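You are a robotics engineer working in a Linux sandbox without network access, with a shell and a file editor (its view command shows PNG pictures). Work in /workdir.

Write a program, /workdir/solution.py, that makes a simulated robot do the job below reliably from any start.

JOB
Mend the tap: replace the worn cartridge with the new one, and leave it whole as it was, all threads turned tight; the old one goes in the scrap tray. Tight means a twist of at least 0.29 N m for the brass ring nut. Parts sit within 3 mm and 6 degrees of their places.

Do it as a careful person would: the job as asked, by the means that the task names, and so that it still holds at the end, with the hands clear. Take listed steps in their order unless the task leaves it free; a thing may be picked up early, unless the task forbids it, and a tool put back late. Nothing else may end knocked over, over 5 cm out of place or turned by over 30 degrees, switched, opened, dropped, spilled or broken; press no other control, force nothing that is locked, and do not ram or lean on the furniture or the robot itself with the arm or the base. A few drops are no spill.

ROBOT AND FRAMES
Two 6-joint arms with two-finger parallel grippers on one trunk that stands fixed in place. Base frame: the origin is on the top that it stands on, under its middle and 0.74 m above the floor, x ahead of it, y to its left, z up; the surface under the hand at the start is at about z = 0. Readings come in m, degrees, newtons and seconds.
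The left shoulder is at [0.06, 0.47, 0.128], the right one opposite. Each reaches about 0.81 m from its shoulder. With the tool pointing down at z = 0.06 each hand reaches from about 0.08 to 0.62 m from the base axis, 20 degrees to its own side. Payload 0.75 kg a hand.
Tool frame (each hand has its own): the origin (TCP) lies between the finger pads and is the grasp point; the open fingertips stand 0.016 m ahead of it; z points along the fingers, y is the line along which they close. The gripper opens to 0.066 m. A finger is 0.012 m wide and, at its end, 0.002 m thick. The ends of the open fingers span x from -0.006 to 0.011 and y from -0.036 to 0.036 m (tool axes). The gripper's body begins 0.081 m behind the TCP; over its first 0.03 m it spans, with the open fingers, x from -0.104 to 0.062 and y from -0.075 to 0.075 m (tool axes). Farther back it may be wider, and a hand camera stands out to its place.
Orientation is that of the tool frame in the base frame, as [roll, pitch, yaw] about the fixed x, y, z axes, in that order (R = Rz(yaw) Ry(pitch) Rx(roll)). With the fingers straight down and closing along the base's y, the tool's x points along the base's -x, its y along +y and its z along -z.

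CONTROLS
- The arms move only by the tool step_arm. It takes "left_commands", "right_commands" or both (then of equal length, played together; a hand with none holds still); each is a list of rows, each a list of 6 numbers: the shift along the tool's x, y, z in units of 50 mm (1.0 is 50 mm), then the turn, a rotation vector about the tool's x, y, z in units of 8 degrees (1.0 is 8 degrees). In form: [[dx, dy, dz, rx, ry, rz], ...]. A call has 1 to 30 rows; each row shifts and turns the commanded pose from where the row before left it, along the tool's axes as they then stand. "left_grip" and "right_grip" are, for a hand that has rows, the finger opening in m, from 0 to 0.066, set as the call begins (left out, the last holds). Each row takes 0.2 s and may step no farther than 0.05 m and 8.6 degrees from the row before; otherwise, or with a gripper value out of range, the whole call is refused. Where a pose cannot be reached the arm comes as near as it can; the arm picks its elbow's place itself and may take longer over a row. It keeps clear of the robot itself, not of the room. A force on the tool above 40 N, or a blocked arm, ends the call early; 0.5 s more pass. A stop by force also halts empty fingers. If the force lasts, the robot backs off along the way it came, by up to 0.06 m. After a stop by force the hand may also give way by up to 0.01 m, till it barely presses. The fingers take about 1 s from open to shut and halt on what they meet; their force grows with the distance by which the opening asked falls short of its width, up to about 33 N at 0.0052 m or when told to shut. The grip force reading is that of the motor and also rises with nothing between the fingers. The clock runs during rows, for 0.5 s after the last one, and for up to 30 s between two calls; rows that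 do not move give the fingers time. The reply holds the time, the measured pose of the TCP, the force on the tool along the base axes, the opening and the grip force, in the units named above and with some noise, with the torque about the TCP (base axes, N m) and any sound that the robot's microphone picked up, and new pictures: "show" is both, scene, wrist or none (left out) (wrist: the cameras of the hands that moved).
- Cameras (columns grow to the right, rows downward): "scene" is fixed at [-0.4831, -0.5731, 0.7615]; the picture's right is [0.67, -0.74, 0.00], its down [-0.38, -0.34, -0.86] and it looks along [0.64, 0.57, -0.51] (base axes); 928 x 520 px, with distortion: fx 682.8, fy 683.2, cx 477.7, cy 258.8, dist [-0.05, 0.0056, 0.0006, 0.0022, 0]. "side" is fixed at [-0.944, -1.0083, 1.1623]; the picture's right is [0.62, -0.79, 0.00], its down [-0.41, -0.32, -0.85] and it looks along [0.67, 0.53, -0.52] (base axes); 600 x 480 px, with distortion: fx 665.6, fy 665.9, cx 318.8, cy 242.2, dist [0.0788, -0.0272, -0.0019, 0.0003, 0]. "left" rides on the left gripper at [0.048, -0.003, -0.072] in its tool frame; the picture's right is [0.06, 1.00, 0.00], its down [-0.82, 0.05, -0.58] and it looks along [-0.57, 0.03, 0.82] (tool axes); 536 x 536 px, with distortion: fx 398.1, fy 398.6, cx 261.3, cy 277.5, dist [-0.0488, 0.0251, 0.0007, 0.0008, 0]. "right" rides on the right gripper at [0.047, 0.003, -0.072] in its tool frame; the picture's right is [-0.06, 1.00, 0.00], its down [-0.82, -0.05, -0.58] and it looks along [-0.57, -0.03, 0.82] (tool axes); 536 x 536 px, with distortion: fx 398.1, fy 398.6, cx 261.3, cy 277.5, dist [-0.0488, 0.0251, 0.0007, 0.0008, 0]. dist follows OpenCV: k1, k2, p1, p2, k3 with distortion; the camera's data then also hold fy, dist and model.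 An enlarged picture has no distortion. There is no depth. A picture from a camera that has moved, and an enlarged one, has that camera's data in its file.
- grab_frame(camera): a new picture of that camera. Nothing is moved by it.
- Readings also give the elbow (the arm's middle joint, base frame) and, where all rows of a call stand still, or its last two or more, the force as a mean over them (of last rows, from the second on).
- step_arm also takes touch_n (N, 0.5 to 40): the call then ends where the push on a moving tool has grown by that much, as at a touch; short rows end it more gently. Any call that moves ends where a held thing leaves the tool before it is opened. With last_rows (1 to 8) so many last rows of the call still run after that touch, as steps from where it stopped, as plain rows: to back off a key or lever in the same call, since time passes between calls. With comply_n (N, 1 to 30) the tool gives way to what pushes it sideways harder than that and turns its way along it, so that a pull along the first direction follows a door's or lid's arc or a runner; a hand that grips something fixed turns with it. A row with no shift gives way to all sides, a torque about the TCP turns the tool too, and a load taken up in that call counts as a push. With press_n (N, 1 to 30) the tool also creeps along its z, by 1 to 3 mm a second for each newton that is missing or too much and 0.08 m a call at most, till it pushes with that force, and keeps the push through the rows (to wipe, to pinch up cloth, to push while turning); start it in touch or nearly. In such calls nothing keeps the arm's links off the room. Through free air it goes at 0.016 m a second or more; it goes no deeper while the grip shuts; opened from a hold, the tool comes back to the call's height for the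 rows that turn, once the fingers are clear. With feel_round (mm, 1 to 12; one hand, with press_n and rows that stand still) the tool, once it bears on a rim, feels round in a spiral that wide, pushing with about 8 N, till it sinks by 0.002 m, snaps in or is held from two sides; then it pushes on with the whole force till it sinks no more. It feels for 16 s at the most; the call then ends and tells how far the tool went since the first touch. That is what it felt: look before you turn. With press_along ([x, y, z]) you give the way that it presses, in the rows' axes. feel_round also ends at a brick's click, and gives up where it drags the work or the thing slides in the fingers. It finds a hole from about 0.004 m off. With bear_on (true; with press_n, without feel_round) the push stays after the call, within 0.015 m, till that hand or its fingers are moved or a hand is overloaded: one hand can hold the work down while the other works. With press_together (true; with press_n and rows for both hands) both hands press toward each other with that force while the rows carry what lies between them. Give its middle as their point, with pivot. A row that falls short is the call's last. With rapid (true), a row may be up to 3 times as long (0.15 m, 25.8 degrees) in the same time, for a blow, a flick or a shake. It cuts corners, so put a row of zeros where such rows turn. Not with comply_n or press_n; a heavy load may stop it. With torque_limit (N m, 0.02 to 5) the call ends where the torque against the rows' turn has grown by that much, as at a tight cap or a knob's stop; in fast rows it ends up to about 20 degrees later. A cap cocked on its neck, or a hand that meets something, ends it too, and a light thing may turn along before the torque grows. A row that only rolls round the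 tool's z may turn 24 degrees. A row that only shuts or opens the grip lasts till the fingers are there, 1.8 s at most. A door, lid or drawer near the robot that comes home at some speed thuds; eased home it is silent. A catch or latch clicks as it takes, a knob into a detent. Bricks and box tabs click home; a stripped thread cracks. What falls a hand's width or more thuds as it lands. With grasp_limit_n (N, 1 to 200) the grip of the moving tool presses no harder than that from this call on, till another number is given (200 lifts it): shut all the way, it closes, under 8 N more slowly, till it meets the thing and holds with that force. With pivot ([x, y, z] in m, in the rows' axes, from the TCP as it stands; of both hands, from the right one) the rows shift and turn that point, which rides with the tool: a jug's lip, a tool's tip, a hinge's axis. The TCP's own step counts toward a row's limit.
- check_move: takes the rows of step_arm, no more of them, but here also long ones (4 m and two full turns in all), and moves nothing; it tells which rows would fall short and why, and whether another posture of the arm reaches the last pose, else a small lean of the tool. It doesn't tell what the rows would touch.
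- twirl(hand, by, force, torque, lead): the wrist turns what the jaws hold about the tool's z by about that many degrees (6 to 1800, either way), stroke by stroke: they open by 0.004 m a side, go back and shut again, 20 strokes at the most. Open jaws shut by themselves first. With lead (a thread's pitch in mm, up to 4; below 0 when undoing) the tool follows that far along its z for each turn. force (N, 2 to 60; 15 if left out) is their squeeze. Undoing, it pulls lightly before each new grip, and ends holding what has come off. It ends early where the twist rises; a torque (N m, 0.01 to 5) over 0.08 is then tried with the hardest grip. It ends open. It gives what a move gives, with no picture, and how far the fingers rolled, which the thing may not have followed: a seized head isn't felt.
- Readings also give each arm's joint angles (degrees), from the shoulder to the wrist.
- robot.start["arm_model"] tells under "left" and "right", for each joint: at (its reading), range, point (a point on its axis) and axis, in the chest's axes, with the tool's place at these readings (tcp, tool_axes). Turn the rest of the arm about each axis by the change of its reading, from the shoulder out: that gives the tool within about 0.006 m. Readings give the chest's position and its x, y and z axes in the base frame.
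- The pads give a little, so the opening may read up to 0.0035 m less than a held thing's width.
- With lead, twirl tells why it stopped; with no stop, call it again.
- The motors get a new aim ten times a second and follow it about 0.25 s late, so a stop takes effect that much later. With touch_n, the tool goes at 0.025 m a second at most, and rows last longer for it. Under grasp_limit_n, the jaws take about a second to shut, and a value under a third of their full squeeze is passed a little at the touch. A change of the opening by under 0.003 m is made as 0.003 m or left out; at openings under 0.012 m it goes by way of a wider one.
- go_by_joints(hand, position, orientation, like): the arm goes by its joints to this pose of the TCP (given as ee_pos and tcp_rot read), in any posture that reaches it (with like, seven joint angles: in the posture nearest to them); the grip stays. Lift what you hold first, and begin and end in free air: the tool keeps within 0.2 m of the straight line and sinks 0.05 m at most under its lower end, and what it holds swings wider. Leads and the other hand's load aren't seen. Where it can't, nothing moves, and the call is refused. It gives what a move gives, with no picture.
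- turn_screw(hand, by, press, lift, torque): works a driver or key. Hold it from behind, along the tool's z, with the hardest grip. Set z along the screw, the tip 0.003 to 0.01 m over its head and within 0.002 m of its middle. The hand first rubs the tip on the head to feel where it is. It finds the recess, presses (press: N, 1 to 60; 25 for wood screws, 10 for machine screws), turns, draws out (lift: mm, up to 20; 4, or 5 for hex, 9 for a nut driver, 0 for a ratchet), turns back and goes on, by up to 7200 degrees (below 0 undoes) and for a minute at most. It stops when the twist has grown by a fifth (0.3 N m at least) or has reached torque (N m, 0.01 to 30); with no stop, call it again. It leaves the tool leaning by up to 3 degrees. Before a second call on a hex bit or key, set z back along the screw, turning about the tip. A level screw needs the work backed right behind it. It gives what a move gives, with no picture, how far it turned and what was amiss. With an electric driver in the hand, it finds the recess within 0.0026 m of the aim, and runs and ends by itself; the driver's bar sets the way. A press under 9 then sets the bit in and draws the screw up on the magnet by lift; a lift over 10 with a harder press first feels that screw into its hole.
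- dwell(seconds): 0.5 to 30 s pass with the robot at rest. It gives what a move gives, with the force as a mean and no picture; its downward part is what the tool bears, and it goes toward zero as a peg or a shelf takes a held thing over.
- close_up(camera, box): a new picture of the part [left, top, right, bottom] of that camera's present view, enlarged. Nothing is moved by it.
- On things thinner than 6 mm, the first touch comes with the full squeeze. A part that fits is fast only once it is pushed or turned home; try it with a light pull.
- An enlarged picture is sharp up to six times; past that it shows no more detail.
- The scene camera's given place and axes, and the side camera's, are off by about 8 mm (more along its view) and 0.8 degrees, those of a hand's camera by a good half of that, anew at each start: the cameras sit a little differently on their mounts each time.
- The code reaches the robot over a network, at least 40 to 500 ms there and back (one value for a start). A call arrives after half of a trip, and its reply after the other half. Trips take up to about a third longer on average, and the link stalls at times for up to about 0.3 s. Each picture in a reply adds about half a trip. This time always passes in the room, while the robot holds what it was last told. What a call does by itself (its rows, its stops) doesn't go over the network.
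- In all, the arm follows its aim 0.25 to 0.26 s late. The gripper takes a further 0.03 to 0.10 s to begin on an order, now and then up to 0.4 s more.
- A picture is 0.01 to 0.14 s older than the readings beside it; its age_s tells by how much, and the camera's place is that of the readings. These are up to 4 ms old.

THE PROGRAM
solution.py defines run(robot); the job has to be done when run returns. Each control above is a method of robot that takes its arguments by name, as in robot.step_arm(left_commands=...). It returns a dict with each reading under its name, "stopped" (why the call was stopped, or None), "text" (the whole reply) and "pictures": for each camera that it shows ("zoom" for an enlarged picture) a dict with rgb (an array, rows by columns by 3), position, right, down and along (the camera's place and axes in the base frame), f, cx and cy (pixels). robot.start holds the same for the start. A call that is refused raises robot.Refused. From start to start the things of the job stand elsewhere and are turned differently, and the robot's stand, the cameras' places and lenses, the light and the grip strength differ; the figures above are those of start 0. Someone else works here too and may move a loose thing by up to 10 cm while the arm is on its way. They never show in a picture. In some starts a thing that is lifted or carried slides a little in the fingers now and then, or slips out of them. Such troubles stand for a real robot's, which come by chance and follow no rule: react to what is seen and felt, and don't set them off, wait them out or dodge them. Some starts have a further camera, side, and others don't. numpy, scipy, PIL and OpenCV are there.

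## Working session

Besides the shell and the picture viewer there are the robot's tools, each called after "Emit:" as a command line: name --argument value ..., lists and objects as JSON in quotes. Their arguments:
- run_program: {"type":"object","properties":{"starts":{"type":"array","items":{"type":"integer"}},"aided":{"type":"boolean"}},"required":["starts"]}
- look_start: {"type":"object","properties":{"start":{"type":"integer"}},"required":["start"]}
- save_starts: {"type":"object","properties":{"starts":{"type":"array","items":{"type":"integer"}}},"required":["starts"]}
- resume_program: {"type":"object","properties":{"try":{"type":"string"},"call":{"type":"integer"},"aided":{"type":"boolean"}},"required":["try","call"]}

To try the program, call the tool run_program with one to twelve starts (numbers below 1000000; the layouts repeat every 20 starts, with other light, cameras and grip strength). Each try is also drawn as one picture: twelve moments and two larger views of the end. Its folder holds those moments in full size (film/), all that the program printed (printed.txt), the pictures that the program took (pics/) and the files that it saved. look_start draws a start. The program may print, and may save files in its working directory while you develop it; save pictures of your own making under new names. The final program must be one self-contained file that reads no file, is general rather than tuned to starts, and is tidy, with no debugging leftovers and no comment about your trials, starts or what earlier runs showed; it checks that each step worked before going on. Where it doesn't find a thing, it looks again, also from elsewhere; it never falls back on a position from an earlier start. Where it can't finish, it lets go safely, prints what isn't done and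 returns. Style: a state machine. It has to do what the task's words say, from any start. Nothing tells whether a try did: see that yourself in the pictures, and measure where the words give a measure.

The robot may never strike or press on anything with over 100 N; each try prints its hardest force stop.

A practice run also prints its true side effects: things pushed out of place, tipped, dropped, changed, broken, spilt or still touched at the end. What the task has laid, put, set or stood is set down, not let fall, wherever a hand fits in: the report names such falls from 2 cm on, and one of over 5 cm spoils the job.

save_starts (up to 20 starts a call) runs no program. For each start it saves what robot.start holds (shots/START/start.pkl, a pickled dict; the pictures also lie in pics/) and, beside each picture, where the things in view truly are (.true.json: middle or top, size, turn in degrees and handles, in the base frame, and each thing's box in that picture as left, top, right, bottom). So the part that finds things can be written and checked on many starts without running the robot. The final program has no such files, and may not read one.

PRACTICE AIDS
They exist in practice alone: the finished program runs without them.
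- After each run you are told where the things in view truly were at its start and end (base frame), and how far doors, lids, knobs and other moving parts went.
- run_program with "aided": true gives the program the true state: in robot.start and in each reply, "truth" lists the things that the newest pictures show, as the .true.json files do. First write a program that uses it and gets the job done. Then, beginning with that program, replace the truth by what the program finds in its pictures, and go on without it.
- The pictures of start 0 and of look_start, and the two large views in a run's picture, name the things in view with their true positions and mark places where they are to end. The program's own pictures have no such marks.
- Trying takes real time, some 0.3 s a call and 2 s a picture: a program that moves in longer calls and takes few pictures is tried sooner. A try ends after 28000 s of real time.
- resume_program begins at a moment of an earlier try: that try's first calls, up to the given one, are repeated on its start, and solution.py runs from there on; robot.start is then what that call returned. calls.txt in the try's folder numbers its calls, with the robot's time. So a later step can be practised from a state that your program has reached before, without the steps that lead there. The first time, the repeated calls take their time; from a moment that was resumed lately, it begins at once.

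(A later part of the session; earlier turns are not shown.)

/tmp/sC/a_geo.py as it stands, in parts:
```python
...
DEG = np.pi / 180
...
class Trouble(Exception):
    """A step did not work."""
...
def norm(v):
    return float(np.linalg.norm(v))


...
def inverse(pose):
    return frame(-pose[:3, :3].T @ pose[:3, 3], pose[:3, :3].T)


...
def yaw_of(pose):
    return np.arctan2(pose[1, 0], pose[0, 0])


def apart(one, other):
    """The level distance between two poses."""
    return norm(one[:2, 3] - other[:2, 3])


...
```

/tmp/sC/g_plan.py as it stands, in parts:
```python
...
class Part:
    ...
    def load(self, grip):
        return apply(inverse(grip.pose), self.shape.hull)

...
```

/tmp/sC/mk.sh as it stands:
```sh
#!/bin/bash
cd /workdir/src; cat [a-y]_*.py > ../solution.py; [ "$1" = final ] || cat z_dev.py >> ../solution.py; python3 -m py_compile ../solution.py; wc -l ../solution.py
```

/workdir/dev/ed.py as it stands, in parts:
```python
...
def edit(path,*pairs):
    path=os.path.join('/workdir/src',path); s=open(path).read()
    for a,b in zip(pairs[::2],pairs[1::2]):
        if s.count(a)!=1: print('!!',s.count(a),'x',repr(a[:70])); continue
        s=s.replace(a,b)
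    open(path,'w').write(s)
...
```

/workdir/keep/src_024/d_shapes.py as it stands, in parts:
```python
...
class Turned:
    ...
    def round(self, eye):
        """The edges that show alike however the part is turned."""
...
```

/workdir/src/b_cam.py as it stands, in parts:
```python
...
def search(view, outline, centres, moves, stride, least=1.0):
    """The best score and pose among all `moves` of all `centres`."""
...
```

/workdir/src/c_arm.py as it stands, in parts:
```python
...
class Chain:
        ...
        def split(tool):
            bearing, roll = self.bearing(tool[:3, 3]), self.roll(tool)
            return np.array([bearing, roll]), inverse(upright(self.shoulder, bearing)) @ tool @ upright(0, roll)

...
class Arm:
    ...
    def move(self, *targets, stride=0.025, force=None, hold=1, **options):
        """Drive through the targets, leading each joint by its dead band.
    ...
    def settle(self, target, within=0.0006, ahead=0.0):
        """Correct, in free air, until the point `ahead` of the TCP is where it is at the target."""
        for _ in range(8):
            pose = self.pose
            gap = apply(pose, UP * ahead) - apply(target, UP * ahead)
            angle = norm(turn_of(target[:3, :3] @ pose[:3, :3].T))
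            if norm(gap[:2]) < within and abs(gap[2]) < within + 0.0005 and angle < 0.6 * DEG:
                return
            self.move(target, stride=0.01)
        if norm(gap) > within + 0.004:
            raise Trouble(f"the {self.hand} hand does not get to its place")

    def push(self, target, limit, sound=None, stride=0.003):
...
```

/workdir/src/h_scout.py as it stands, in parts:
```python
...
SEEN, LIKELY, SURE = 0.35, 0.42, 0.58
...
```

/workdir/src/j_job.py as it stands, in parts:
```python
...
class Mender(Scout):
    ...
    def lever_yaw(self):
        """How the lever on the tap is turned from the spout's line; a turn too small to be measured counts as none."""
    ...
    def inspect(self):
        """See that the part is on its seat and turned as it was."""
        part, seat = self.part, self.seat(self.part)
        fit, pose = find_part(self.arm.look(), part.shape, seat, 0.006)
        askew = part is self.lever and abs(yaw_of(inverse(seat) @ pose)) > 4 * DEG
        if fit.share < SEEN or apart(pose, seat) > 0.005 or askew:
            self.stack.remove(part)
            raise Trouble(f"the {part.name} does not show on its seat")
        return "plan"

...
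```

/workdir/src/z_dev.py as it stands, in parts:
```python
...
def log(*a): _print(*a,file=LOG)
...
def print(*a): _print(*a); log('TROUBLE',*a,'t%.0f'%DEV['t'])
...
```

```bash
cd /workdir; python3 - <<'E'
import glob,re,numpy as np
from collections import defaultdict
D=defaultdict(list)
for f in glob.glob('runs/03[0-4]_start*/log.txt'):
    st=''
    for l in open(f):
        if l.startswith('=='): st=l.split()[1]
        m=re.search(r'settle.*miss \[(.*)\]',l)
        if m: D[st].append([float(x) for x in m.group(1).split()])
for k,v in D.items():
    v=np.array(v); h=np.hypot(v[:,0],v[:,1])
    print(k,len(v),'xy pct50/90/99/max',np.percentile(h,[50,90,99,100]).round(1),'z',np.percentile(abs(v[:,2]),[50,90,99,100]).round(1))
E
```

```text
take_off 350 xy pct50/90/99/max [0.5 0.8 1.1 1.5] z [0.5 1.1 1.4 2.7]
lay_down 254 xy pct50/90/99/max [0.9 1.6 2.  2. ] z [0.6 1.4 2.4 2.5]
unscrew 204 xy pct50/90/99/max [0.5 0.8 1.  2.1] z [0.4 1.  1.3 1.3]
pick_up 1053 xy pct50/90/99/max [0.6 1.2 1.5 2.2] z [0.5 1.3 1.9 4.1]
put_on 224 xy pct50/90/99/max [0.4 0.6 1.5 1.8] z [0.4 0.9 1.5 2.2]
press_home 54 xy pct50/90/99/max [0.4 0.6 1.5 2.2] z [0.4 0.9 1.3 1.7]
screw_on 170 xy pct50/90/99/max [0.5 0.7 0.8 0.8] z [0.4 1.1 1.2 1.3]
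tighten 34 xy pct50/90/99/max [0.4 0.6 0.7 0.7] z [0.4 1.1 1.3 1.3]
```

```bash
cd /workdir; cp -r src keep/src_034; PYTHONPATH=/workdir/dev python3 - <<'E'
from ed import *
edit('c_arm.py','''        """Correct, in free air, until the point `ahead` of the TCP is where it is at the target."""
        for _ in range(8):
''','''        """Correct, in free air, until the point `ahead` of the TCP is where it is at the target, or at last nearly."""
        for slack in [0.0] * 7 + [0.001, 0.001, 0.002, 0.003, 0.004, 0.004]:
''','''            if norm(gap[:2]) < within and abs(gap[2]) < within + 0.0005 and angle < 0.6 * DEG:
                return
            self.move(target, stride=0.01)
        if norm(gap) > within + 0.004:
            raise Trouble(f"the {self.hand} hand does not get to its place")
''','''            if max(norm(gap[:2]), abs(gap[2]) - 0.0005) < within + slack and (slack or angle < 0.6 * DEG):
                return
            self.move(target, stride=0.01)
        raise Trouble(f"the {self.hand} hand does not get to its place")
''')
edit('j_job.py','''        askew = part is self.lever and abs(yaw_of(inverse(seat) @ pose)) > 4 * DEG
        if fit.share < SEEN or apart(pose, seat) > 0.005 or askew:
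''','''        askew = part is self.lever and abs(yaw_of(inverse(seat) @ pose)) > 3 * DEG
        if fit.share < SEEN or apart(pose, seat) > 0.005 or askew and abs(self.lever_yaw() - part.yaw) > 4 * DEG:
''')
E
src/mk.sh; python3 dev/smoke.py; cat src/b_cam.py
```

```text
2434 ../solution.py
# ---------------------------------------------------------------- pictures

# How an edge shows: the colour weights that fall from inside to outside; ANY is any change of colour.
PALE, RED, BLUE, YELLOW, DARK, ANY = range(6)
CONTRAST = np.array([[0, 0, 1], [1, -1, 0], [-0.7, 0, 0.7], [0.5, 0.3, -0.8], [-1, 0, 0], [0, 0, 0]])


class View:
    """A picture and the pose of its camera (x right, y down, z along)."""

    def __init__(self, picture):
        axes = rigid(np.array([picture["right"], picture["down"], picture["along"]], float).T)
        self.pose = frame(picture["position"], axes)
        self.focal = np.array([picture["f"], picture.get("fy", picture["f"])], float)
        self.centre = np.array([picture["cx"], picture["cy"]], float)
        self.dist = np.array(picture.get("dist", np.zeros(5)), float)
        self.rgb = np.asarray(picture["rgb"]).astype(np.float32)
        self.size = np.array(self.rgb.shape[1::-1])
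        self.hidden = np.zeros(self.rgb.shape[:2], np.float32)

    @lru_cache(maxsize=8)
    def blurred(self, width):
        return cv2.GaussianBlur(self.rgb, (0, 0), width)

    def project(self, points):
        """Pixels of points given in the camera's own frame."""
        flat = points[..., :2] / np.maximum(points[..., 2:], 1e-3)
        x, y = flat[..., 0], flat[..., 1]
        k1, k2, p1, p2, k3 = self.dist
        r2 = np.minimum(x * x + y * y, 2.0)
        bulge = 1 + r2 * (k1 + r2 * (k2 + r2 * k3))
        bent = [x * bulge + 2 * p1 * x * y + p2 * (r2 + 2 * x * x), y * bulge + p1 * (r2 + 2 * y * y) + 2 * p2 * x * y]
        return np.stack(bent, -1) * self.focal + self.centre

    def pixels(self, points):
        return self.project(apply(inverse(self.pose), points))

    def scale(self, point):
        """Pixels per metre at a point of the base frame."""
        return self.focal[0] / max(apply(inverse(self.pose), point)[2], 0.03)

    def on_level(self, pixel, height):
        """The point at that height which shows at the pixel."""
        matrix = np.array([[self.focal[0], 0, self.centre[0]], [0, self.focal[1], self.centre[1]], [0, 0, 1]])
        flat = cv2.undistortPoints(np.array(pixel, float).reshape(1, 1, 2), matrix, self.dist).ravel()
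        ray, eye = self.pose[:3, :3] @ np.r_[flat, 1], self.pose[:3, 3]
        return eye + ray * (height - eye[2]) / min(ray[2], -1e-3)

    @staticmethod
    def sample(image, pixels):
        rows = np.clip(pixels, -9, 9999).reshape(-1, pixels.shape[-2], 2).astype(np.float32)
        values = cv2.remap(image, rows[..., 0], rows[..., 1], cv2.INTER_LINEAR, borderMode=cv2.BORDER_REPLICATE)
        return values.reshape(pixels.shape[:-1] + image.shape[2:])

    def shows(self, pixels, margin=3):
        inside = ((pixels > margin) & (pixels < self.size - 1 - margin)).all(-1)
        return inside & (self.sample(self.hidden, pixels) < 0.5)

    def hide(self, points, margin=0.0):
        """Rule out the part of the picture that a body with these corner points covers."""
        points = points[apply(inverse(self.pose), points)[:, 2] > 0.01]
        if len(points) > 2:
            corners = cv2.convexHull(np.round(self.pixels(points)).astype(np.int32))
            cv2.fillConvexPoly(self.hidden, corners, 1.0)
            cv2.polylines(self.hidden, [corners], True, 1.0, 1 + int(2 * margin * self.scale(points.mean(0))))

    def across(self, pixels, normals, reach):
        """Colours along each normal in half-pixel steps, smoothed along the edge."""
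        steps = np.arange(-reach, reach + 0.01, 0.5)
        lines = pixels[:, None] + steps[None, :, None] * normals[:, None]
        along = normals[:, None, ::-1] * [1, -1]
        return steps, sum(self.sample(self.rgb, lines + k * along) for k in (-1.5, -0.5, 0.5, 1.5)) / 4

    def coloured(self, colour):
        r, g, b = self.blurred(0.8).transpose(2, 0, 1)
        return {RED: r - np.maximum(g, b) > 0.5 * (r + 20), BLUE: b - r > 0.35 * (b + 20),
                YELLOW: (np.minimum(r, g) - b > 0.55 * (g + 20)) & (g > 0.55 * r)}[colour]

    def against(self, points):
        """Two masks: what has the tint seen at most of these points, and what has another and is not dark."""
        pixels = self.pixels(points)[:, None]
        pixels = pixels[self.shows(pixels)[:, 0]]
        if len(pixels) < 150:
            return np.zeros((2, *self.hidden.shape), bool)
        colours = self.blurred(1.0) + 5
        usual, light = np.median(self.sample(colours, pixels)[:, 0], 0), colours.sum(-1)
        alike = np.linalg.norm(colours / light[..., None] - usual / usual.sum(), axis=-1) < 0.05
        return alike, ~alike & (light > 0.6 * usual.sum()) & (self.hidden < 0.5)

    def blobs(self, mask, height, width):
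        """Points at that height where a patch of the mask shows, about `width` across."""
        _, _, stats, middles = cv2.connectedComponentsWithStats(mask.astype(np.uint8))
        points = [(self.on_level(middle, height), area) for middle, area in zip(middles[1:], stats[1:, 4]) if area > 15]
        return [point for point, area in points if 0.4 < np.sqrt(area) / (width * self.scale(point)) < 1.7]

    def buttons(self):
        return self.blobs(self.coloured(RED), BUTTON_TOP, 0.02)


# ---------------------------------------------------------------- outlines

class Edges:
    """Points on a model's edges, their outward normals and how each shows."""

    def __init__(self, points, normals, kinds):
        self.points, self.normals = points, normals
        self.kinds = np.broadcast_to(kinds, len(points))

    def __len__(self):
        return len(self.points)

    def __add__(self, other):
        return Edges(np.r_[self.points, other.points], np.r_[self.normals, other.normals],
                     np.r_[self.kinds, other.kinds])

    def only(self, keep):
        return Edges(self.points[keep], self.normals[keep], self.kinds[keep])

    def sparse(self):
        return self.only(slice(0, None, 2))

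    def moved(self, pose):
        return Edges(apply(pose, self.points), self.normals @ pose[:3, :3].T, self.kinds)


NO_EDGES = Edges(np.zeros((0, 3)), np.zeros((0, 3)), ANY)


def line_edges(eye, start, end, outward, count, kind, rounding=0.0):
    start, end = np.array(start, float), np.array(end, float)
    normal = unit(np.cross(end - start, eye - start))
    normal *= np.sign(normal @ outward)
    points = start + np.linspace(0, 1, count)[:, None] * (end - start) + rounding * normal
    return Edges(points, np.tile(normal, (count, 1)), kind)


def circle_edges(eye, radius, height, kind, count=48):
    angles = np.arange(count) * 2 * np.pi / count
    outward = np.c_[np.cos(angles), np.sin(angles), 0 * angles]
    points = outward * radius + UP * height
    normals = unit(np.cross(np.cross(UP, outward), eye - points))
    return Edges(points, normals * np.sign((normals * outward).sum(1))[:, None], kind)


def flank_edges(eye, radius, bottom, top, kind, count=6):
    """The two straight outlines of an upright cylinder."""
    edges, distance = NO_EDGES, norm(eye[:2])
    if distance > 1.2 * radius:
        for side in (-1, 1):
            outward = toward(np.arctan2(eye[1], eye[0]) + side * np.arccos(radius / distance))
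            edges += line_edges(eye, outward * radius + UP * bottom, outward * radius + UP * top, outward, count, kind)
    return edges


def slab_edges(eye, size, corner, kind, rounding=0.002):
    """The outline of a slab on the table; `size` is its half length, half width and height."""
    edges = NO_EDGES
    for axis, side in ((0, 1), (0, -1), (1, 1), (1, -1)):
        outward, along = side * np.eye(3)[axis], np.eye(3)[1 - axis] * (size[1 - axis] - corner)
        beyond = eye @ outward > size[axis]
        middle = outward * (size[axis] - rounding) + UP * (rounding if beyond else size[2] - rounding)
        edges += line_edges(eye, middle - along, middle + along, outward, 28, kind, rounding)
        if eye @ outward > size[axis] + 0.25 * eye[2]:
            crease = outward * (size[axis] - 0.0006) + UP * (size[2] - 0.0006)
            edges += line_edges(eye, crease - along, crease + along, outward, 20, ANY)
    return edges


def behind_cylinder(points, eye, radius, bottom, top):
    ray = eye - points
    a = (ray[:, :2] ** 2).sum(1) + 1e-12
    b = (points[:, :2] * ray[:, :2]).sum(1)
    room = b * b - a * ((points[:, :2] ** 2).sum(1) - radius ** 2)
    root = np.sqrt(np.maximum(room, 0))
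    ends = (np.array([[bottom], [top]]) - points[:, 2]) / (ray[:, 2] + 1e-12)
    first = np.maximum(np.maximum((-b - root) / a, ends.min(0)), 0)
    last = np.minimum(np.minimum((-b + root) / a, ends.max(0)), 1)
    return (room > 0) & (last > first)


def behind_box(points, eye, low, high):
    ends = (np.array([low, high])[:, None] - points) / (eye - points + 1e-12)
    return np.minimum(ends.max(0).min(1), 1) > np.maximum(ends.min(0).max(1), 0)


def contrast(inner, outer, kinds):
    """How strongly edges of these kinds show between two colours; the edges run along the last axis but one."""
    change = inner - outer
    strength = np.where(kinds == ANY, np.linalg.norm(change, axis=-1) / 1.7, (change * CONTRAST[kinds]).sum(-1))
    return strength / ((inner + outer).mean(-1) / 2 + 40)


def nearest_edges(view, edges, reach):
    """Where each edge point (camera frame) is seen: the strongest step within reach, nearer ones preferred."""
    pixels = view.project(edges.points)
    normals = unit(view.project(edges.points + 1e-4 * edges.normals) - pixels)
    steps, colours = view.across(pixels, normals, reach + 1)
    steps, strength = steps[1:-1], contrast(colours[:, :-2], colours[:, 2:], edges.kinds[:, None])
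    middle = strength[:, 1:-1]
    peaks = (middle >= strength[:, :-2]) & (middle > strength[:, 2:])
    merit = np.where(peaks, np.minimum(middle, 0.25), 0) * np.exp(-(steps[1:-1] / reach) ** 2)
    best, rows = merit.argmax(1) + 1, np.arange(len(pixels))
    a, b, c = (strength[rows, best + k] for k in (-1, 0, 1))
    offsets = steps[best] + 0.25 * np.clip((a - c) / (a - 2 * b + c - 1e-9), -1, 1)
    weights = np.clip((b - 0.02) / 0.08, 0, 1) * (merit.max(1) > 0)
    return pixels + offsets[:, None] * normals, normals, weights


def sweep(view, edges, poses, stride, least=1.0):
    """How well the edges show (up to 1) at each of many poses that lie about `stride` metres apart.

    Edges out of sight do not count against a pose while the share `least` of them is in sight.
    """
    if len(edges) < 8:
        return np.zeros(len(poses))
    if len(poses) > 900:
        return np.concatenate([sweep(view, edges, half, stride, least) for half in np.array_split(poses, 2)])
    gap = float(np.clip(round(0.8 * stride * view.scale(poses[len(poses) // 2, :3, 3])), 1.5, 24))
    poses = inverse(view.pose) @ poses
    swings = poses[:, :3, :3].transpose(0, 2, 1)
    points = edges.points @ swings + poses[:, None, :3, 3]
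    pixels = view.project(points)
    normals = unit(view.project(points + 1e-4 * edges.normals @ swings) - pixels)
    inner, outer = (view.sample(view.blurred(gap / 2), pixels + side * gap * normals) for side in (-1, 1))
    strength, shown = np.clip(contrast(inner, outer, edges.kinds) / 0.3, -0.7, 1), view.shows(pixels)
    return (strength * shown).sum(1) / np.maximum(shown.sum(1), least * len(edges))


def search(view, outline, centres, moves, stride, least=1.0):
    """The best score and pose among all `moves` of all `centres`."""
    best = (-1.0, centres[0])
    for centre in centres:
        edges = outline(apply(inverse(centre), view.pose[:3, 3]))
        scores = sweep(view, edges.sparse(), centre @ moves, stride, least)
        if scores.max() > best[0]:
            best = (scores.max(), centre @ moves[scores.argmax()])
    return best


class Fit:
    """A model's pose, fitted to a picture's edges under a Gaussian prior.

    `outline(eye)` gives the model's visible edges; `spread` is the prior's covariance for a nudge of `expected`.
    `share` tells how much of the outline the picture bears out, to within the model's own `roughness`; `support`
    is the length borne out less half the length that is not, in pixels.
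    """

    NOISE = 0.6

    def __init__(self, view, outline, expected, spread, start=None, reaches=(5, 3, 2.5), roughness=0.0):
        whiten = np.linalg.cholesky(np.linalg.inv(spread)).T
        step = np.zeros(6) if start is None else step_of(inverse(expected) @ start)
        prior = inverse(view.pose) @ expected
        self.knowledge, self.share, self.support = np.zeros((6, 6)), 0.0, 0.0
        for reach in reaches:
            pose = prior @ nudge(step)
            edges = outline(inverse(pose)[:3, 3])
            if len(edges):
                edges = edges.only(view.shows(view.project(apply(pose, edges.points))))
            if len(edges) < 16:
                self.share = 0.0
                break
            seen, normals, weights = nearest_edges(view, edges.moved(pose), reach)

            def misses(trial):
                return ((view.project(apply(prior @ nudge(trial), edges.points)) - seen) * normals).sum(1)

            rates = jacobian(misses, step, [1e-5] * 6)
            for scale in (reach / 2, reach / 3, reach / 4, reach / 5):
                miss = misses(step)
                trust = weights / (1 + (miss / scale) ** 2) ** 2 / max(self.NOISE, scale) ** 2
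                self.knowledge = rates.T @ (rates * trust[:, None])
                step = step - np.linalg.solve(self.knowledge + whiten.T @ whiten,
                                              rates.T @ (miss * trust) + whiten.T @ whiten @ step)
            close = abs(misses(step)) < max(0.8, roughness * view.scale(expected[:3, 3]))
            borne = close & (weights > 0.25)
            self.share = borne.mean()
            shown, missing = (5 * len(np.unique(seen[which] // 5, axis=0)) for which in (borne, ~borne))
            self.support = shown - missing / 2
        self.pose = expected @ nudge(step)


# ---------------------------------------------------------------- the fingers, in the tool frame

TIP = 0.016
PAD = np.array([0.003, 0, 0.011])       # the middle of the pads' ends
MIRRORS = (np.array([1, -1, 1]), np.array([1, 1, 1]))


def finger_lines(width):
    """One finger's three outlines as (start, end, outward); the other finger is its mirror image."""
    y = width / 2 - 0.0002
    back, back_way = np.array([-0.0023, y, TIP]), np.array([-0.371, 0.1047, -1])
    flank, flank_way = np.array([0.00766, y + 0.0018, TIP]), np.array([0.197, 0.4446, -1])
    return ((back + 0.002 * back_way, back + 0.04 * back_way, [-0.3, -1, 0]),
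            ([-0.0008, y, TIP], [0.0076, y + 0.0002, TIP + 0.0003], [0, -1, 0.3]),
            (flank + 0.001 * flank_way, flank + 0.014 * flank_way, [1, 0.3, 1]))


def hide_fingers(view, mount, width):
    for mirror in MIRRORS:
        (back, low, _), _, (flank, high, _) = finger_lines(width)
        corners = np.array([back + 1.6 * (low - back), [-0.0026, width / 2, TIP], [0.0094, width / 2, TIP],
                            [0.0094, width / 2 + 0.002, TIP], flank + 3 * (high - flank)])
        pixels = view.project(apply(inverse(mount), corners * mirror))
        aside = pixels[-1, 0] + 400 * mirror[1]
        polygon = np.r_[pixels, [[aside, pixels[-1, 1]], [aside, 2000], [pixels[0, 0], 2000]]]
        cv2.fillPoly(view.hidden, [np.round(polygon).astype(np.int32)], 1.0)
    view.hidden = cv2.dilate(view.hidden, np.ones((9, 9), np.uint8))


def find_mount(view, tool, width):
    """The camera's true pose in the tool frame, from the fingers' outlines; None where they are not made out."""
    def outline(eye):
        return sum((line_edges(eye, start * mirror, end * mirror, outward * mirror, count, DARK) for mirror in MIRRORS
                    for (start, end, outward), count in zip(finger_lines(width), (16, 8, 12))), NO_EDGES)

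    shifts = span(0.015, 0.001)
    _, start = search(view, outline, [tool], nudges(shifts, shifts, shifts), 0.001)
    fit = Fit(view, outline, tool, spread_of(0.006, 0.3 * DEG), start, reaches=(6, 4, 2.5, 2))
    return inverse(fit.pose) @ view.pose if fit.share > 0.7 else None
```

Emit:
run_program --starts '[65,66,67,68,69,70,71]' --aided true

```text
start 65: the program ran to its end; ended at 1725 s after 941 calls; force stops 0; side effects: none; picture: runs/035_start65/film.png
truly, at the start (base frame, m): new cartridge middle [0.134, 0.126, 0.038], turned -129.0 degrees; chrome dome middle [0.27, 0.15, 0.12], turned -90.0 degrees; tap lever middle [0.233, 0.15, 0.157], turned -90.0 degrees; red index button middle [0.27, 0.15, 0.168], turned -90.0 degrees; scrap tray top [0.342, -0.087, 0.004], turned -85.0 degrees; tap leaflet middle [0.467, 0.474, 0.133], turned -96.0 degrees
truly, at the end (base frame, m): new cartridge middle [0.27, 0.15, 0.12], turned -179.0 degrees; chrome dome middle [0.27, 0.15, 0.12], turned -94.0 degrees; tap lever middle [0.233, 0.15, 0.157], turned -90.0 degrees; red index button middle [0.27, 0.15, 0.168], turned -92.0 degrees; worn cartridge middle [0.34, -0.089, 0.042], turned -120.0 degrees; scrap tray top [0.342, -0.087, 0.004], turned -85.0 degrees; tap leaflet middle [0.467, 0.474, 0.133], turned -96.0 degrees
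pick_up: the left arm was stopped: stopped in row 6 (left hand): the held thing left the tool; the commanded pose is now the measured one
lay_down: the new cartridge does not meet the table where it should
lay_down: the new cartridge does not meet the table where it should
pick_up: the left arm was stopped: stopped in row 6 (left hand): the held thing left the tool; the commanded pose is now the measured one
lay_down: the new cartridge does not meet the table where it should
The tap is mended and the worn cartridge is in the scrap tray.

start 66: the program ran to its end; ended at 6266 s after 2603 calls; force stops 0; side effects: hk index on the floor; picture: runs/035_start66/film.png
truly, at the start (base frame, m): new cartridge middle [0.239, -0.045, 0.038], turned -59.0 degrees; chrome dome middle [0.27, 0.15, 0.12], turned -90.0 degrees; tap lever middle [0.233, 0.15, 0.157], turned -90.0 degrees; red index button middle [0.27, 0.15, 0.168], turned -90.0 degrees; scrap tray top [0.198, -0.177, 0.004], turned -121.0 degrees; tap leaflet middle [0.479, 0.378, 0.133], turned -70.0 degrees; scrap tray middle [0.198, -0.177, 0.015], turned -121.0 degrees
truly, at the end (base frame, m): chrome dome middle [0.27, 0.15, 0.12], turned -74.0 degrees; tap lever middle [0.233, 0.15, 0.157], turned -90.0 degrees; worn cartridge middle [0.198, -0.179, 0.042], turned -118.0 degrees; scrap tray top [0.198, -0.176, 0.004], turned -121.0 degrees; tap leaflet middle [0.479, 0.378, 0.133], turned -70.0 degrees; scrap tray middle [0.198, -0.176, 0.015], turned -121.0 degrees
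lay_down: the left arm was stopped: stopped in row 14 (left hand): the held thing left the tool; the commanded pose is now the measured one
put_on: the left arm was stopped: stopped in row 16 (left hand): the held thing left the tool; the commanded pose is now the measured one
pick_up: the hands cannot get at the button
pick_up: the hands cannot get at the button
find: the button is not found
find: the button is not found
find: the button is not found
find: the button is not found
Not done: the button is not on the tap.

start 67: the program ran to its end; ended at 1211 s after 786 calls; force stops 0; side effects: none; picture: runs/035_start67/film.png
truly, at the start (base frame, m): new cartridge middle [0.264, -0.049, 0.038], turned 7.0 degrees; chrome dome middle [0.27, 0.15, 0.12], turned -90.0 degrees; tap lever middle [0.233, 0.15, 0.157], turned -90.0 degrees; red index button middle [0.27, 0.15, 0.168], turned -90.0 degrees; scrap tray top [0.118, -0.162, 0.004], turned -105.0 degrees; tap leaflet middle [0.55, 0.36, 0.133], turned -74.0 degrees
truly, at the end (base frame, m): new cartridge middle [0.27, 0.15, 0.12], turned 85.0 degrees; chrome dome middle [0.27, 0.15, 0.12], turned -92.0 degrees; tap lever middle [0.233, 0.15, 0.157], turned -90.0 degrees; red index button middle [0.27, 0.15, 0.168], turned -90.0 degrees; worn cartridge middle [0.119, -0.16, 0.042], turned -105.0 degrees; scrap tray top [0.118, -0.162, 0.004], turned -105.0 degrees; tap leaflet middle [0.55, 0.36, 0.133], turned -74.0 degrees
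The tap is mended and the worn cartridge is in the scrap tray.

start 68: the program ran to its end; ended at 1419 s after 876 calls; force stops 0; side effects: none; picture: runs/035_start68/film.png
truly, at the start (base frame, m): new cartridge middle [0.263, 0.129, 0.038], turned 179.0 degrees; chrome dome middle [0.22, 0.0, 0.12], turned -90.0 degrees; tap lever middle [0.183, 0.0, 0.157], turned -90.0 degrees; red index button middle [0.22, 0.0, 0.168], turned -90.0 degrees; scrap tray top [0.344, -0.109, 0.004], turned -138.0 degrees; scrap tray middle [0.344, -0.109, 0.015], turned -138.0 degrees; tap leaflet middle [0.512, 0.257, 0.133], turned -73.0 degrees
truly, at the end (base frame, m): new cartridge middle [0.22, 0.0, 0.12], turned 136.0 degrees; white limit ring middle [0.22, 0.0, 0.128], turned -104.0 degrees; brass ring nut middle [0.22, 0.0, 0.113], turned 166.0 degrees; chrome dome middle [0.22, 0.0, 0.12], turned -91.0 degrees; tap lever middle [0.183, 0.0, 0.157], turned -90.0 degrees; red index button middle [0.22, 0.0, 0.168], turned -92.0 degrees; worn cartridge middle [0.34, -0.111, 0.042], turned -120.0 degrees; tap leaflet middle [0.512, 0.257, 0.133], turned -73.0 degrees
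The tap is mended and the worn cartridge is in the scrap tray.

start 69: the program ran to its end; ended at 1345 s after 796 calls; force stops 0; side effects: none; picture: runs/035_start69/film.png
truly, at the start (base frame, m): new cartridge middle [0.291, 0.032, 0.038], turned -125.0 degrees; chrome dome middle [0.27, 0.15, 0.12], turned -90.0 degrees; tap lever middle [0.233, 0.15, 0.157], turned -90.0 degrees; red index button middle [0.27, 0.15, 0.168], turned -90.0 degrees; scrap tray top [0.124, -0.134, 0.004], turned -78.0 degrees; tap leaflet middle [0.453, 0.411, 0.133], turned -89.0 degrees
truly, at the end (base frame, m): new cartridge middle [0.27, 0.15, 0.12], turned -102.0 degrees; chrome dome middle [0.27, 0.15, 0.12], turned 61.0 degrees; tap lever middle [0.233, 0.15, 0.157], turned -90.0 degrees; red index button middle [0.27, 0.15, 0.168], turned -92.0 degrees; worn cartridge middle [0.125, -0.134, 0.042], turned -105.0 degrees; scrap tray top [0.124, -0.133, 0.004], turned -78.0 degrees; tap leaflet middle [0.453, 0.411, 0.133], turned -89.0 degrees
The tap is mended and the worn cartridge is in the scrap tray.

start 70: the program ran to its end; ended at 1211 s after 768 calls; force stops 0; side effects: none; picture: runs/035_start70/film.png
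truly, at the start (base frame, m): new cartridge middle [0.101, -0.023, 0.038], turned 1.0 degrees; chrome dome middle [0.07, 0.15, 0.12], turned -90.0 degrees; tap lever middle [0.033, 0.15, 0.157], turned -90.0 degrees; red index button middle [0.07, 0.15, 0.168], turned -90.0 degrees; scrap tray top [0.119, -0.186, 0.004], turned -54.0 degrees; tap leaflet middle [0.29, 0.335, 0.133], turned -101.0 degrees
truly, at the end (base frame, m): new cartridge middle [0.07, 0.15, 0.12], turned -49.0 degrees; chrome dome middle [0.07, 0.15, 0.12], turned -92.0 degrees; tap lever middle [0.033, 0.15, 0.157], turned -90.0 degrees; red index button middle [0.07, 0.15, 0.168], turned 135.0 degrees; worn cartridge middle [0.117, -0.187, 0.042], turned 29.0 degrees; scrap tray top [0.119, -0.186, 0.004], turned -54.0 degrees; tap leaflet middle [0.29, 0.335, 0.133], turned -101.0 degrees
The tap is mended and the worn cartridge is in the scrap tray.

start 71: the program ran to its end; ended at 1156 s after 726 calls; force stops 0; side effects: none; picture: runs/035_start71/film.png
truly, at the start (base frame, m): new cartridge middle [0.224, -0.025, 0.038], turned -37.0 degrees; chrome dome middle [0.27, 0.15, 0.12], turned -90.0 degrees; tap lever middle [0.233, 0.15, 0.157], turned -90.0 degrees; red index button middle [0.27, 0.15, 0.168], turned -90.0 degrees; scrap tray top [0.183, -0.152, 0.004], turned -78.0 degrees; tap leaflet middle [0.482, 0.494, 0.133], turned -78.0 degrees
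truly, at the end (base frame, m): new cartridge middle [0.27, 0.15, 0.12], turned -24.0 degrees; chrome dome middle [0.27, 0.15, 0.12], turned -94.0 degrees; tap lever middle [0.233, 0.15, 0.157], turned -90.0 degrees; red index button middle [0.27, 0.15, 0.168], turned -90.0 degrees; worn cartridge middle [0.181, -0.151, 0.042], turned -135.0 degrees; scrap tray top [0.183, -0.152, 0.004], turned -78.0 degrees; tap leaflet middle [0.482, 0.494, 0.133], turned -78.0 degrees
The tap is mended and the worn cartridge is in the scrap tray.
```

```bash
cd /workdir; grep -n "TROUBLE\|^==" runs/035_start66/log.txt | cut -c1-150 | sed -n 1,80p
```

```text
1:== look_round  t0 cpu0
15:== find_tap  t29 cpu1
27:== calibrate  t34 cpu2
101:== take_stock  t108 cpu13
112:== take_off button t142 cpu22
125:== lay_down button t163 cpu23
139:== take_off lever t185 cpu24
151:== lay_down lever t210 cpu24
155:TROUBLE lay_down: the left arm was stopped: stopped in row 14 (left hand): the held thing left the tool; the commanded pose is now the measured on
156:== recover lever t215 cpu24
160:== find lever t221 cpu24
167:== take_off dome t233 cpu33
178:== lay_down dome t257 cpu33
193:== take_off white ring t276 cpu33
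203:== lay_down white ring t294 cpu34
219:== unscrew ring nut t317 cpu34
262:== lay_down ring nut t445 cpu35
278:== take_off worn cartridge t467 cpu36
294:== lay_down worn cartridge t490 cpu36
313:== pick_up worn cartridge t515 cpu37
325:== lay_down worn cartridge t541 cpu37
346:== pick_up new cartridge t570 cpu39
358:== put_on new cartridge t593 cpu39
361:TROUBLE put_on: the left arm was stopped: stopped in row 16 (left hand): the held thing left the tool; the commanded pose is now the measured one 
362:== recover new cartridge t598 cpu39
365:== find new cartridge t604 cpu39
372:== pick_up new cartridge t615 cpu41
383:== lay_down new cartridge t637 cpu42
400:== pick_up new cartridge t662 cpu43
411:== put_on new cartridge t680 cpu43
436:== press_home new cartridge t716 cpu43
460:== inspect new cartridge t749 cpu44
462:== pick_up ring nut t749 cpu44
473:== put_on ring nut t763 cpu44
501:== screw_on ring nut t804 cpu45
529:== tighten ring nut t937 cpu45
548:== pick_up white ring t970 cpu45
559:== put_on white ring t988 cpu46
585:== inspect white ring t1027 cpu46
587:== pick_up dome t1027 cpu46
598:== put_on dome t1048 cpu47
691:== inspect dome t1165 cpu48
693:== pick_up lever t1165 cpu48
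704:== lay_down lever t1178 cpu48
718:== find lever t1199 cpu49
822:== pick_up lever t1563 cpu149
835:== lay_down lever t1606 cpu150
839:== lay_down lever t1610 cpu151
855:== find lever t1629 cpu151
860:== pick_up lever t1643 cpu158
871:== lay_down lever t1662 cpu159
890:== find lever t1690 cpu159
895:== pick_up lever t1702 cpu166
906:== put_on lever t1730 cpu167
924:== press_home lever t1756 cpu168
942:== inspect lever t1781 cpu168
944:== pick_up button t1781 cpu168
948:== find button t1788 cpu168
1147:== pick_up button t2550 cpu303
1148:TROUBLE pick_up: the hands cannot get at the button t2550
1149:== recover button t2550 cpu304
1151:== find button t2558 cpu304
1347:== pick_up button t3269 cpu416
1348:TROUBLE pick_up: the hands cannot get at the button t3269
1349:== recover button t3269 cpu416
1351:== find button t3278 cpu416
1560:TROUBLE find: the button is not found t4049
1561:== recover button t4049 cpu548
1563:== find button t4058 cpu548
1770:TROUBLE find: the button is not found t4801
1771:== recover button t4801 cpu669
1773:== find button t4809 cpu669
1968:TROUBLE find: the button is not found t5515
1969:== recover button t5515 cpu783
1971:== find button t5523 cpu783
2167:TROUBLE find: the button is not found t6249
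2168:== recover button t6249 cpu901
2170:== give_up button t6258 cpu901
2171:== recover button t6258 cpu901
2174:TROUBLE Not done: the button is not on the tap. t6266
```

View /workdir/runs/035_start66/film.png

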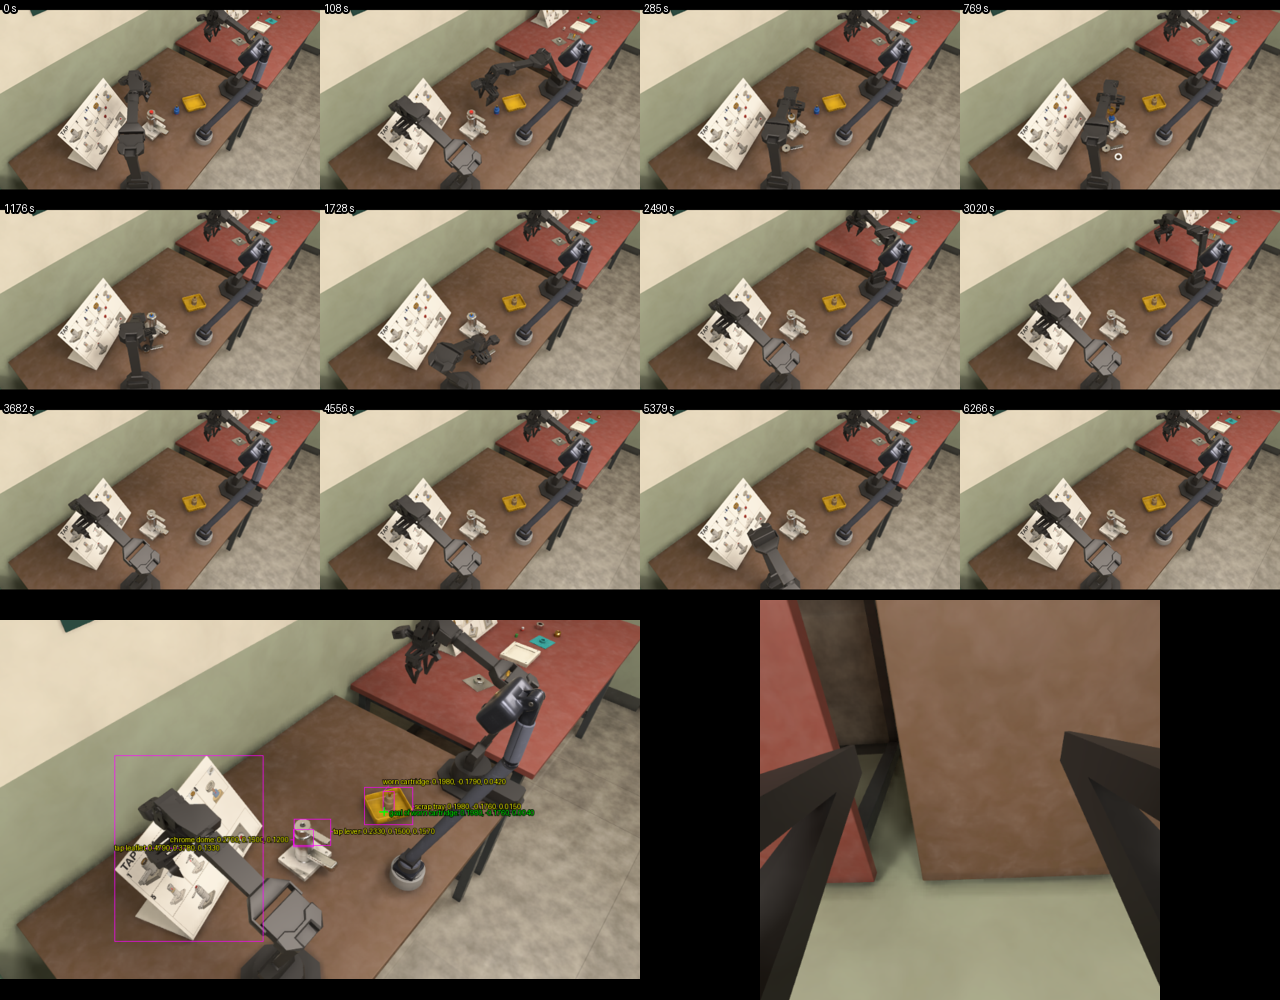

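```bash
cd /workdir; sed -n 125,166p runs/035_start66/log.txt | cut -c1-230; python3 - <<'E'
import pickle
R=pickle.load(open('/workdir/runs/035_start66/rec.pkl','rb'))
last=None
for r in R:
    for t in r['truth'] or []:
        if 'button' in t['name'] and 'centre' in t:
            if t['centre']!=last: print(r['n'],round(r['t']),r['state'],t['centre'],t['tilt']); last=t['centre']
E
```

```text
== lay_down button t163 cpu23
  PLACE left [209.9 250.7  27.8] lean 0 (x-0.00 y+0.00) tilt 0 cpu23
    travel left [-60.4 112.3  53. ] tilt[-0.2  0.3] hd91 t172
    held#35 1.00  d [-0.2 -0.   0.3] [-0.   0.1  0. ] tilt 0 [([0.208, 0.26, 0.033], 0.025, 61.0, 0)]
    settle [-60.7 111.2  44.8] tilt[-0.1  0.2] hd91 miss [-0.6  0.5 -0.1]
      step [-60.4 110.6  42.2] tilt[-0.   0.1] hd91 load 0.0 F 2.3 w20.5
      step [-60.7 110.3  38.5] tilt[-0.   0.3] hd91 load 0.0 F 2.3 w20.5
      step [-60.9 110.3  35.3] tilt[0.  0.3] hd91 load 0.0 F 2.5 w20.5
      step [-60.6 110.4  31.3] tilt[0.1 0.2] hd91 load 0.2 F 2.5 w20.5
      step [-60.5 110.5  27.5] tilt[ 0.  -0.1] hd91 load 0.2 F 3.2 w20.5
      step [-60.3 110.4  27.4] tilt[ 0.  -0.1] hd91 load 0.9 F 17.8 w20.5
    push to 7.9 (4,) left 19.4 [-60.3 110.4  27.4] tilt[ 0.  -0.1] hd91 F 17.8 held [-60.2 109.7  -0.6] tilt[0.  0.1] hd-89
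    grip 42 -> 42.6 0.1
    part#36 0.98 d [-0.1 -0.9  1.4] [-0.  -0.  -0.3] at [-60.3 108.6   0.8] tilt[-0. -0.] hd-90 tilt 0 [([0.209, 0.257, 0.008], 0.0, 60.0, 0)]
== take_off lever t185 cpu24
    travel left [ -0.5  -0.1 203.8] tilt[ 0.1 -0.1] hd180 t196
    settle [  0.2  -1.  183.3] tilt[ 0.1 -0.2] hd180 miss [ 0.2 -1.   0.3]
    settle [  0.1  -0.3 162.8] tilt[0.1 0.1] hd180 miss [ 0.1 -0.3 -0.2]
    grip 0 -> 47.4 29.2
    ! t205 None ['heard: pop']
      step [  0.6   0.4 170. ] tilt[0.1 0.3] hd-180 load -0.0 F -4.9 w47.4
      step [  1.   -0.2 171.5] tilt[0.2 0.1] hd-180 load -1.9 F -4.2 w47.4
    push to 170.7 (25,) left -0.8 [  1.   -0.2 171.5] tilt[0.2 0.1] hd-180 F -4.2 held [  0.1  -0.2 148.8] tilt[-0.2 -0.1] hd0
      step [  0.9   0.5 170.6] tilt[0.2 0.2] hd-180 load 0.0 F 0.3 w47.4
      step [  0.8   0.1 170.6] tilt[0.2 0.1] hd-180 load 0.0 F -1.0 w47.4
    held#37 0.82  d [-0.2  0.1  1.1] [-0.2 -0.1  0.2] tilt 0 [([0.233, 0.151, 0.187], 0.17, -90.0, 0)]
== lay_down lever t210 cpu24
  PLACE left [257.4 323.   23.7] lean 0 (x+0.00 y-0.00) tilt 0 cpu24
    ! t215 stopped in row 14 (left hand): the held thing left the tool; the commanded pose is now the measured one ['heard: thud', 'stopped in row 14 (left hand): the held thing left the tool; the commanded pose is now the measure
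    FORGET [ 12.7  15.9 -16.1  -0.3  -0.6 -78.4] [ 45.3 -11.  105.7  -4.4  86.2 -46.6]
TROUBLE lay_down: the left arm was stopped: stopped in row 14 (left hand): the held thing left the tool; the commanded pose is now the measured one t215
== recover lever t215 cpu24
    ! t216 None ['heard: thud, thud']
    grip 0 -> 0.0 20.1
    grip 22 -> 22.1 0.0
== find lever t221 cpu24
    travel left [-21.6 119.7 239.3] tilt[ 0.2 -0.1] hd-47 t224
    strays#38 [array([172.2, 227.8]), array([213.7, 274.4])]
    travel left [-108.3  130.2  164.4] tilt[-0.3  0.1] hd4 t227
    travel left [-88.4 173.5 166.4] tilt[ 0.3 -0.1] hd-51 t230
    travel left [-42.7 182.3 162.8] tilt[-0.2  0.2] hd-106 t233
  MADE OUT [39, 40, 41] 180 0.71 [187.3 247.9   9.7] tilt 176 cpu 8 [([0.179, 0.247, 0.013], 176)]
1 5 look_round [0.27, 0.15, 0.168] 0
33 163 take_off [0.269, 0.151, 0.217] 0
35 172 lay_down [0.208, 0.26, 0.033] 0
36 185 lay_down [0.209, 0.257, 0.008] 0
38 224 find [-0.587, 0.013, -0.729] 90
```

```bash
cd /workdir; sed -n 693,730p runs/035_start66/log.txt | cut -c1-230; grep -n "MADE OUT" runs/035_start66/log.txt | sed -n 1,24p | cut -c1-200
```

```text
== pick_up lever t1165 cpu48
  WAY left grip 22 lean 24 (x+0.41 y-0.07) from tilt 176 cpu48
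    travel left [-43.8 114.2  77.3] tilt[-21.4   8.9] hd-33 t1168
    part#92 0.67 d [0.4 0.1 0.5] [ 0.  -0.   0.2] at [-68.  129.6  25.4] tilt[-2.2 -3.3] hd-123 tilt 176 [([0.179, 0.247, 0.013], -0.008, 147.0, 176)]
    settle [-48.4 120.2  60. ] tilt[-21.5   9.3] hd-33 miss [-0.   0.6  0.9]
    part#93 0.71 d [-0.3  0.6  0.3] [ 0.  -0.   0.1] at [-68.3 130.1  25.8] tilt[-2.2 -3.4] hd-123 tilt 176 [([0.179, 0.247, 0.013], -0.008, 147.0, 176)]
    settle [-48.4 120.2  60. ] tilt[-21.5   9.3] hd-33 miss [ 0.2 -0.1  0.6]
    settle [-55.3 123.2  45.1] tilt[-21.3   9.5] hd-33 miss [-0.7  0.3  0.2]
    settle [-62.4 126.   26.4] tilt[-21.7   9.5] hd-33 miss [-0.3 -0.3 -0.2]
    grip 0 -> 47.4 29.3
    held#94 0.62  d [-0.6  0.1  0.6] [ 0.1  1.2 -0.3] tilt 176 [([0.18, 0.246, 0.042], 0.021, 147.0, 176)]
== lay_down lever t1178 cpu48
  PLACE left [ 80.8 256.   35.9] lean 53 (x-0.80 y+0.00) tilt 104 cpu48
    travel left [-191.3  107.7   62.2] tilt[31.2 33.5] hd46 t1184
    held#95 0.52  d [-0.8 -0.   2.3] [-0.   0.4  0.4] tilt 103 [([0.115, 0.239, 0.051], 0.022, -139.0, 103)]
    settle [-190.9  112.3   53.1] tilt[31.9 32.3] hd46 miss [-0.5 -1.2 -0.7]
      step [-191.2  113.8   49.2] tilt[31.7 32.7] hd46 load 0.0 F 1.0 w47.4
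      step [-191.3  113.7   45.8] tilt[31.7 32.7] hd46 load 0.0 F 0.8 w47.4
      step [-191.3  113.1   42.3] tilt[31.6 32.7] hd46 load 0.0 F 0.7 w47.4
      step [-191.3  113.2   40.3] tilt[31.6 32.7] hd46 load 0.0 F 0.9 w47.4
      step [-191.4  113.    37.9] tilt[31.7 32.7] hd46 load 0.0 F 0.9 w47.4
      step [-191.1  113.1   35.4] tilt[31.7 32.8] hd46 load 0.0 F 0.8 w47.4
      step [-191.1  113.2   35. ] tilt[31.7 32.7] hd46 load 0.0 F 7.6 w47.4
    push to 16.8 (4,) left 18.2 [-191.1  113.2   35. ] tilt[31.7 32.7] hd46 F 7.6 held [-190.1  114.1   27.2] tilt[38.7 40. ] hd-44
    grip 66 -> 65.9 0.0
== find lever t1199 cpu49
    travel left [-209.5  127.9  159.1] tilt[0.8 0.2] hd-21 t1204
    travel left [-175.8  160.1  163.5] tilt[0.2 0.4] hd-77 t1207
    travel left [-128.2  146.6  162.6] tilt[-0.2  0.5] hd-132 t1210
  MADE OUT [96, 97, 98] 180 0.51 [101.9 243.3  20.2] tilt 90 cpu 8 [([0.115, 0.239, 0.019], 90)]
    travel left [-170.9  149.2  240.8] tilt[ 0.2 -0.1] hd-77 t1222
    strays#99 [array([ 93.7, 240.5]), array([ -86.4, -244.2])]
    travel left [-219.5  117.3  164. ] tilt[-0.   0.2] hd-26 t1225
    travel left [-185.7  149.5  165.9] tilt[ 0.1 -0.1] hd-81 t1228
    travel left [-140.6  135.2  163.2] tilt[0.1 0.3] hd-136 t1231
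  MADE OUT [100, 101, 102] 180 0.49 [103.5 242.5  20.2] tilt 90 cpu 8 [([0.115, 0.239, 0.019], 90)]
    travel left [ 15.7 335.8 329.5] tilt[0.2 0.2] hd0 t1244
    travel left [ 23.  333.8 329.4] tilt[0.1 0.2] hd1 t1246
108:  MADE OUT [29, 30, 31] 46 0.88 [235.5 -54.   37.5] tilt 0 cpu 2 [([0.239, -0.045, 0.038], 0)]
166:  MADE OUT [39, 40, 41] 180 0.71 [187.3 247.9   9.7] tilt 176 cpu 8 [([0.179, 0.247, 0.013], 176)]
371:  MADE OUT [65, 66, 67] 46 0.75 [266.5  36.9  15.5] tilt 90 cpu 1 [([0.27, 0.047, 0.018], 90)]
722:  MADE OUT [96, 97, 98] 180 0.51 [101.9 243.3  20.2] tilt 90 cpu 8 [([0.115, 0.239, 0.019], 90)]
728:  MADE OUT [100, 101, 102] 180 0.49 [103.5 242.5  20.2] tilt 90 cpu 8 [([0.115, 0.239, 0.019], 90)]
762:  MADE OUT [116, 117, 118] 810 0.26 [238.5 114.5 140.7] tilt 12 cpu 10 [([0.115, 0.239, 0.019], 90)]
766:  MADE OUT [119, 120, 121] 180 0.40 [ 162.1 -229.2    6.2] tilt 90 cpu 9 [([0.115, 0.239, 0.019], 90)]
770:  MADE OUT [122, 123, 124] 180 0.31 [290.9 132.  137.2] tilt 176 cpu 5 [([0.115, 0.239, 0.019], 90)]
774:  MADE OUT [125, 126, 127] 180 0.29 [262.   85.9  15.2] tilt 90 cpu 6 [([0.115, 0.239, 0.019], 90)]
778:  MADE OUT [128, 129, 130] 180 0.19 [198.6 182.1  15.2] tilt 90 cpu 6 [([0.115, 0.239, 0.019], 90)]
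782:  MADE OUT [131, 132, 133] 180 0.30 [319.7 148.4  15.2] tilt 90 cpu 5 [([0.115, 0.239, 0.019], 90)]
787:  MADE OUT [134, 135, 136] 180 0.26 [313.6 139.9  22.2] tilt 176 cpu 6 [([0.115, 0.239, 0.019], 90)]
791:  MADE OUT [137, 138, 139] 180 0.54 [105.2 242.   20.7] tilt 81 cpu 10 [([0.115, 0.239, 0.019], 90)]
809:  MADE OUT [147, 148] 180 0.22 [ 104.8 -612.2    9.2] tilt 90 cpu 4 [([0.115, 0.239, 0.019], 90)]
813:  MADE OUT [149, 150, 151] 180 0.29 [ 403.6 -646.4    3.2] tilt 90 cpu 7 [([0.115, 0.239, 0.019], 90)]
821:  MADE OUT [154, 155, 156] 180 0.64 [105.8 239.1  19.7] tilt 90 cpu 7 [([0.115, 0.239, 0.019], 90)]
859:  MADE OUT [162, 163, 164] 180 0.62 [282.8 304.3  14.7] tilt 90 cpu 7 [([0.285, 0.303, 0.019], 90)]
894:  MADE OUT [169, 170, 171] 180 0.60 [ 87.7 247.1  15. ] tilt 0 cpu 7 [([0.084, 0.243, 0.017], 0)]
952:  MADE OUT [178, 179, 180] 84 0.00 [209.  228.3   0.4] tilt 0 cpu 4 []
980:  MADE OUT [191, 192, 193] 84 0.31 [450.1 190.5  -4.8] tilt 90 cpu 4 []
992:  MADE OUT [198, 199] 84 0.24 [ 137.9 -603.6    1.8] tilt 90 cpu 2 []
995:  MADE OUT [200, 201] 84 0.26 [ 117.4 -655.1   -4.8] tilt 90 cpu 2 []
999:  MADE OUT [202, 203, 204] 118 0.37 [298.2 123.8 170.7] tilt 48 cpu 6 []
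1003:  MADE OUT [205, 206, 207] 84 0.42 [ 142.7 -218.9    1.2] tilt 90 cpu 10 []
```

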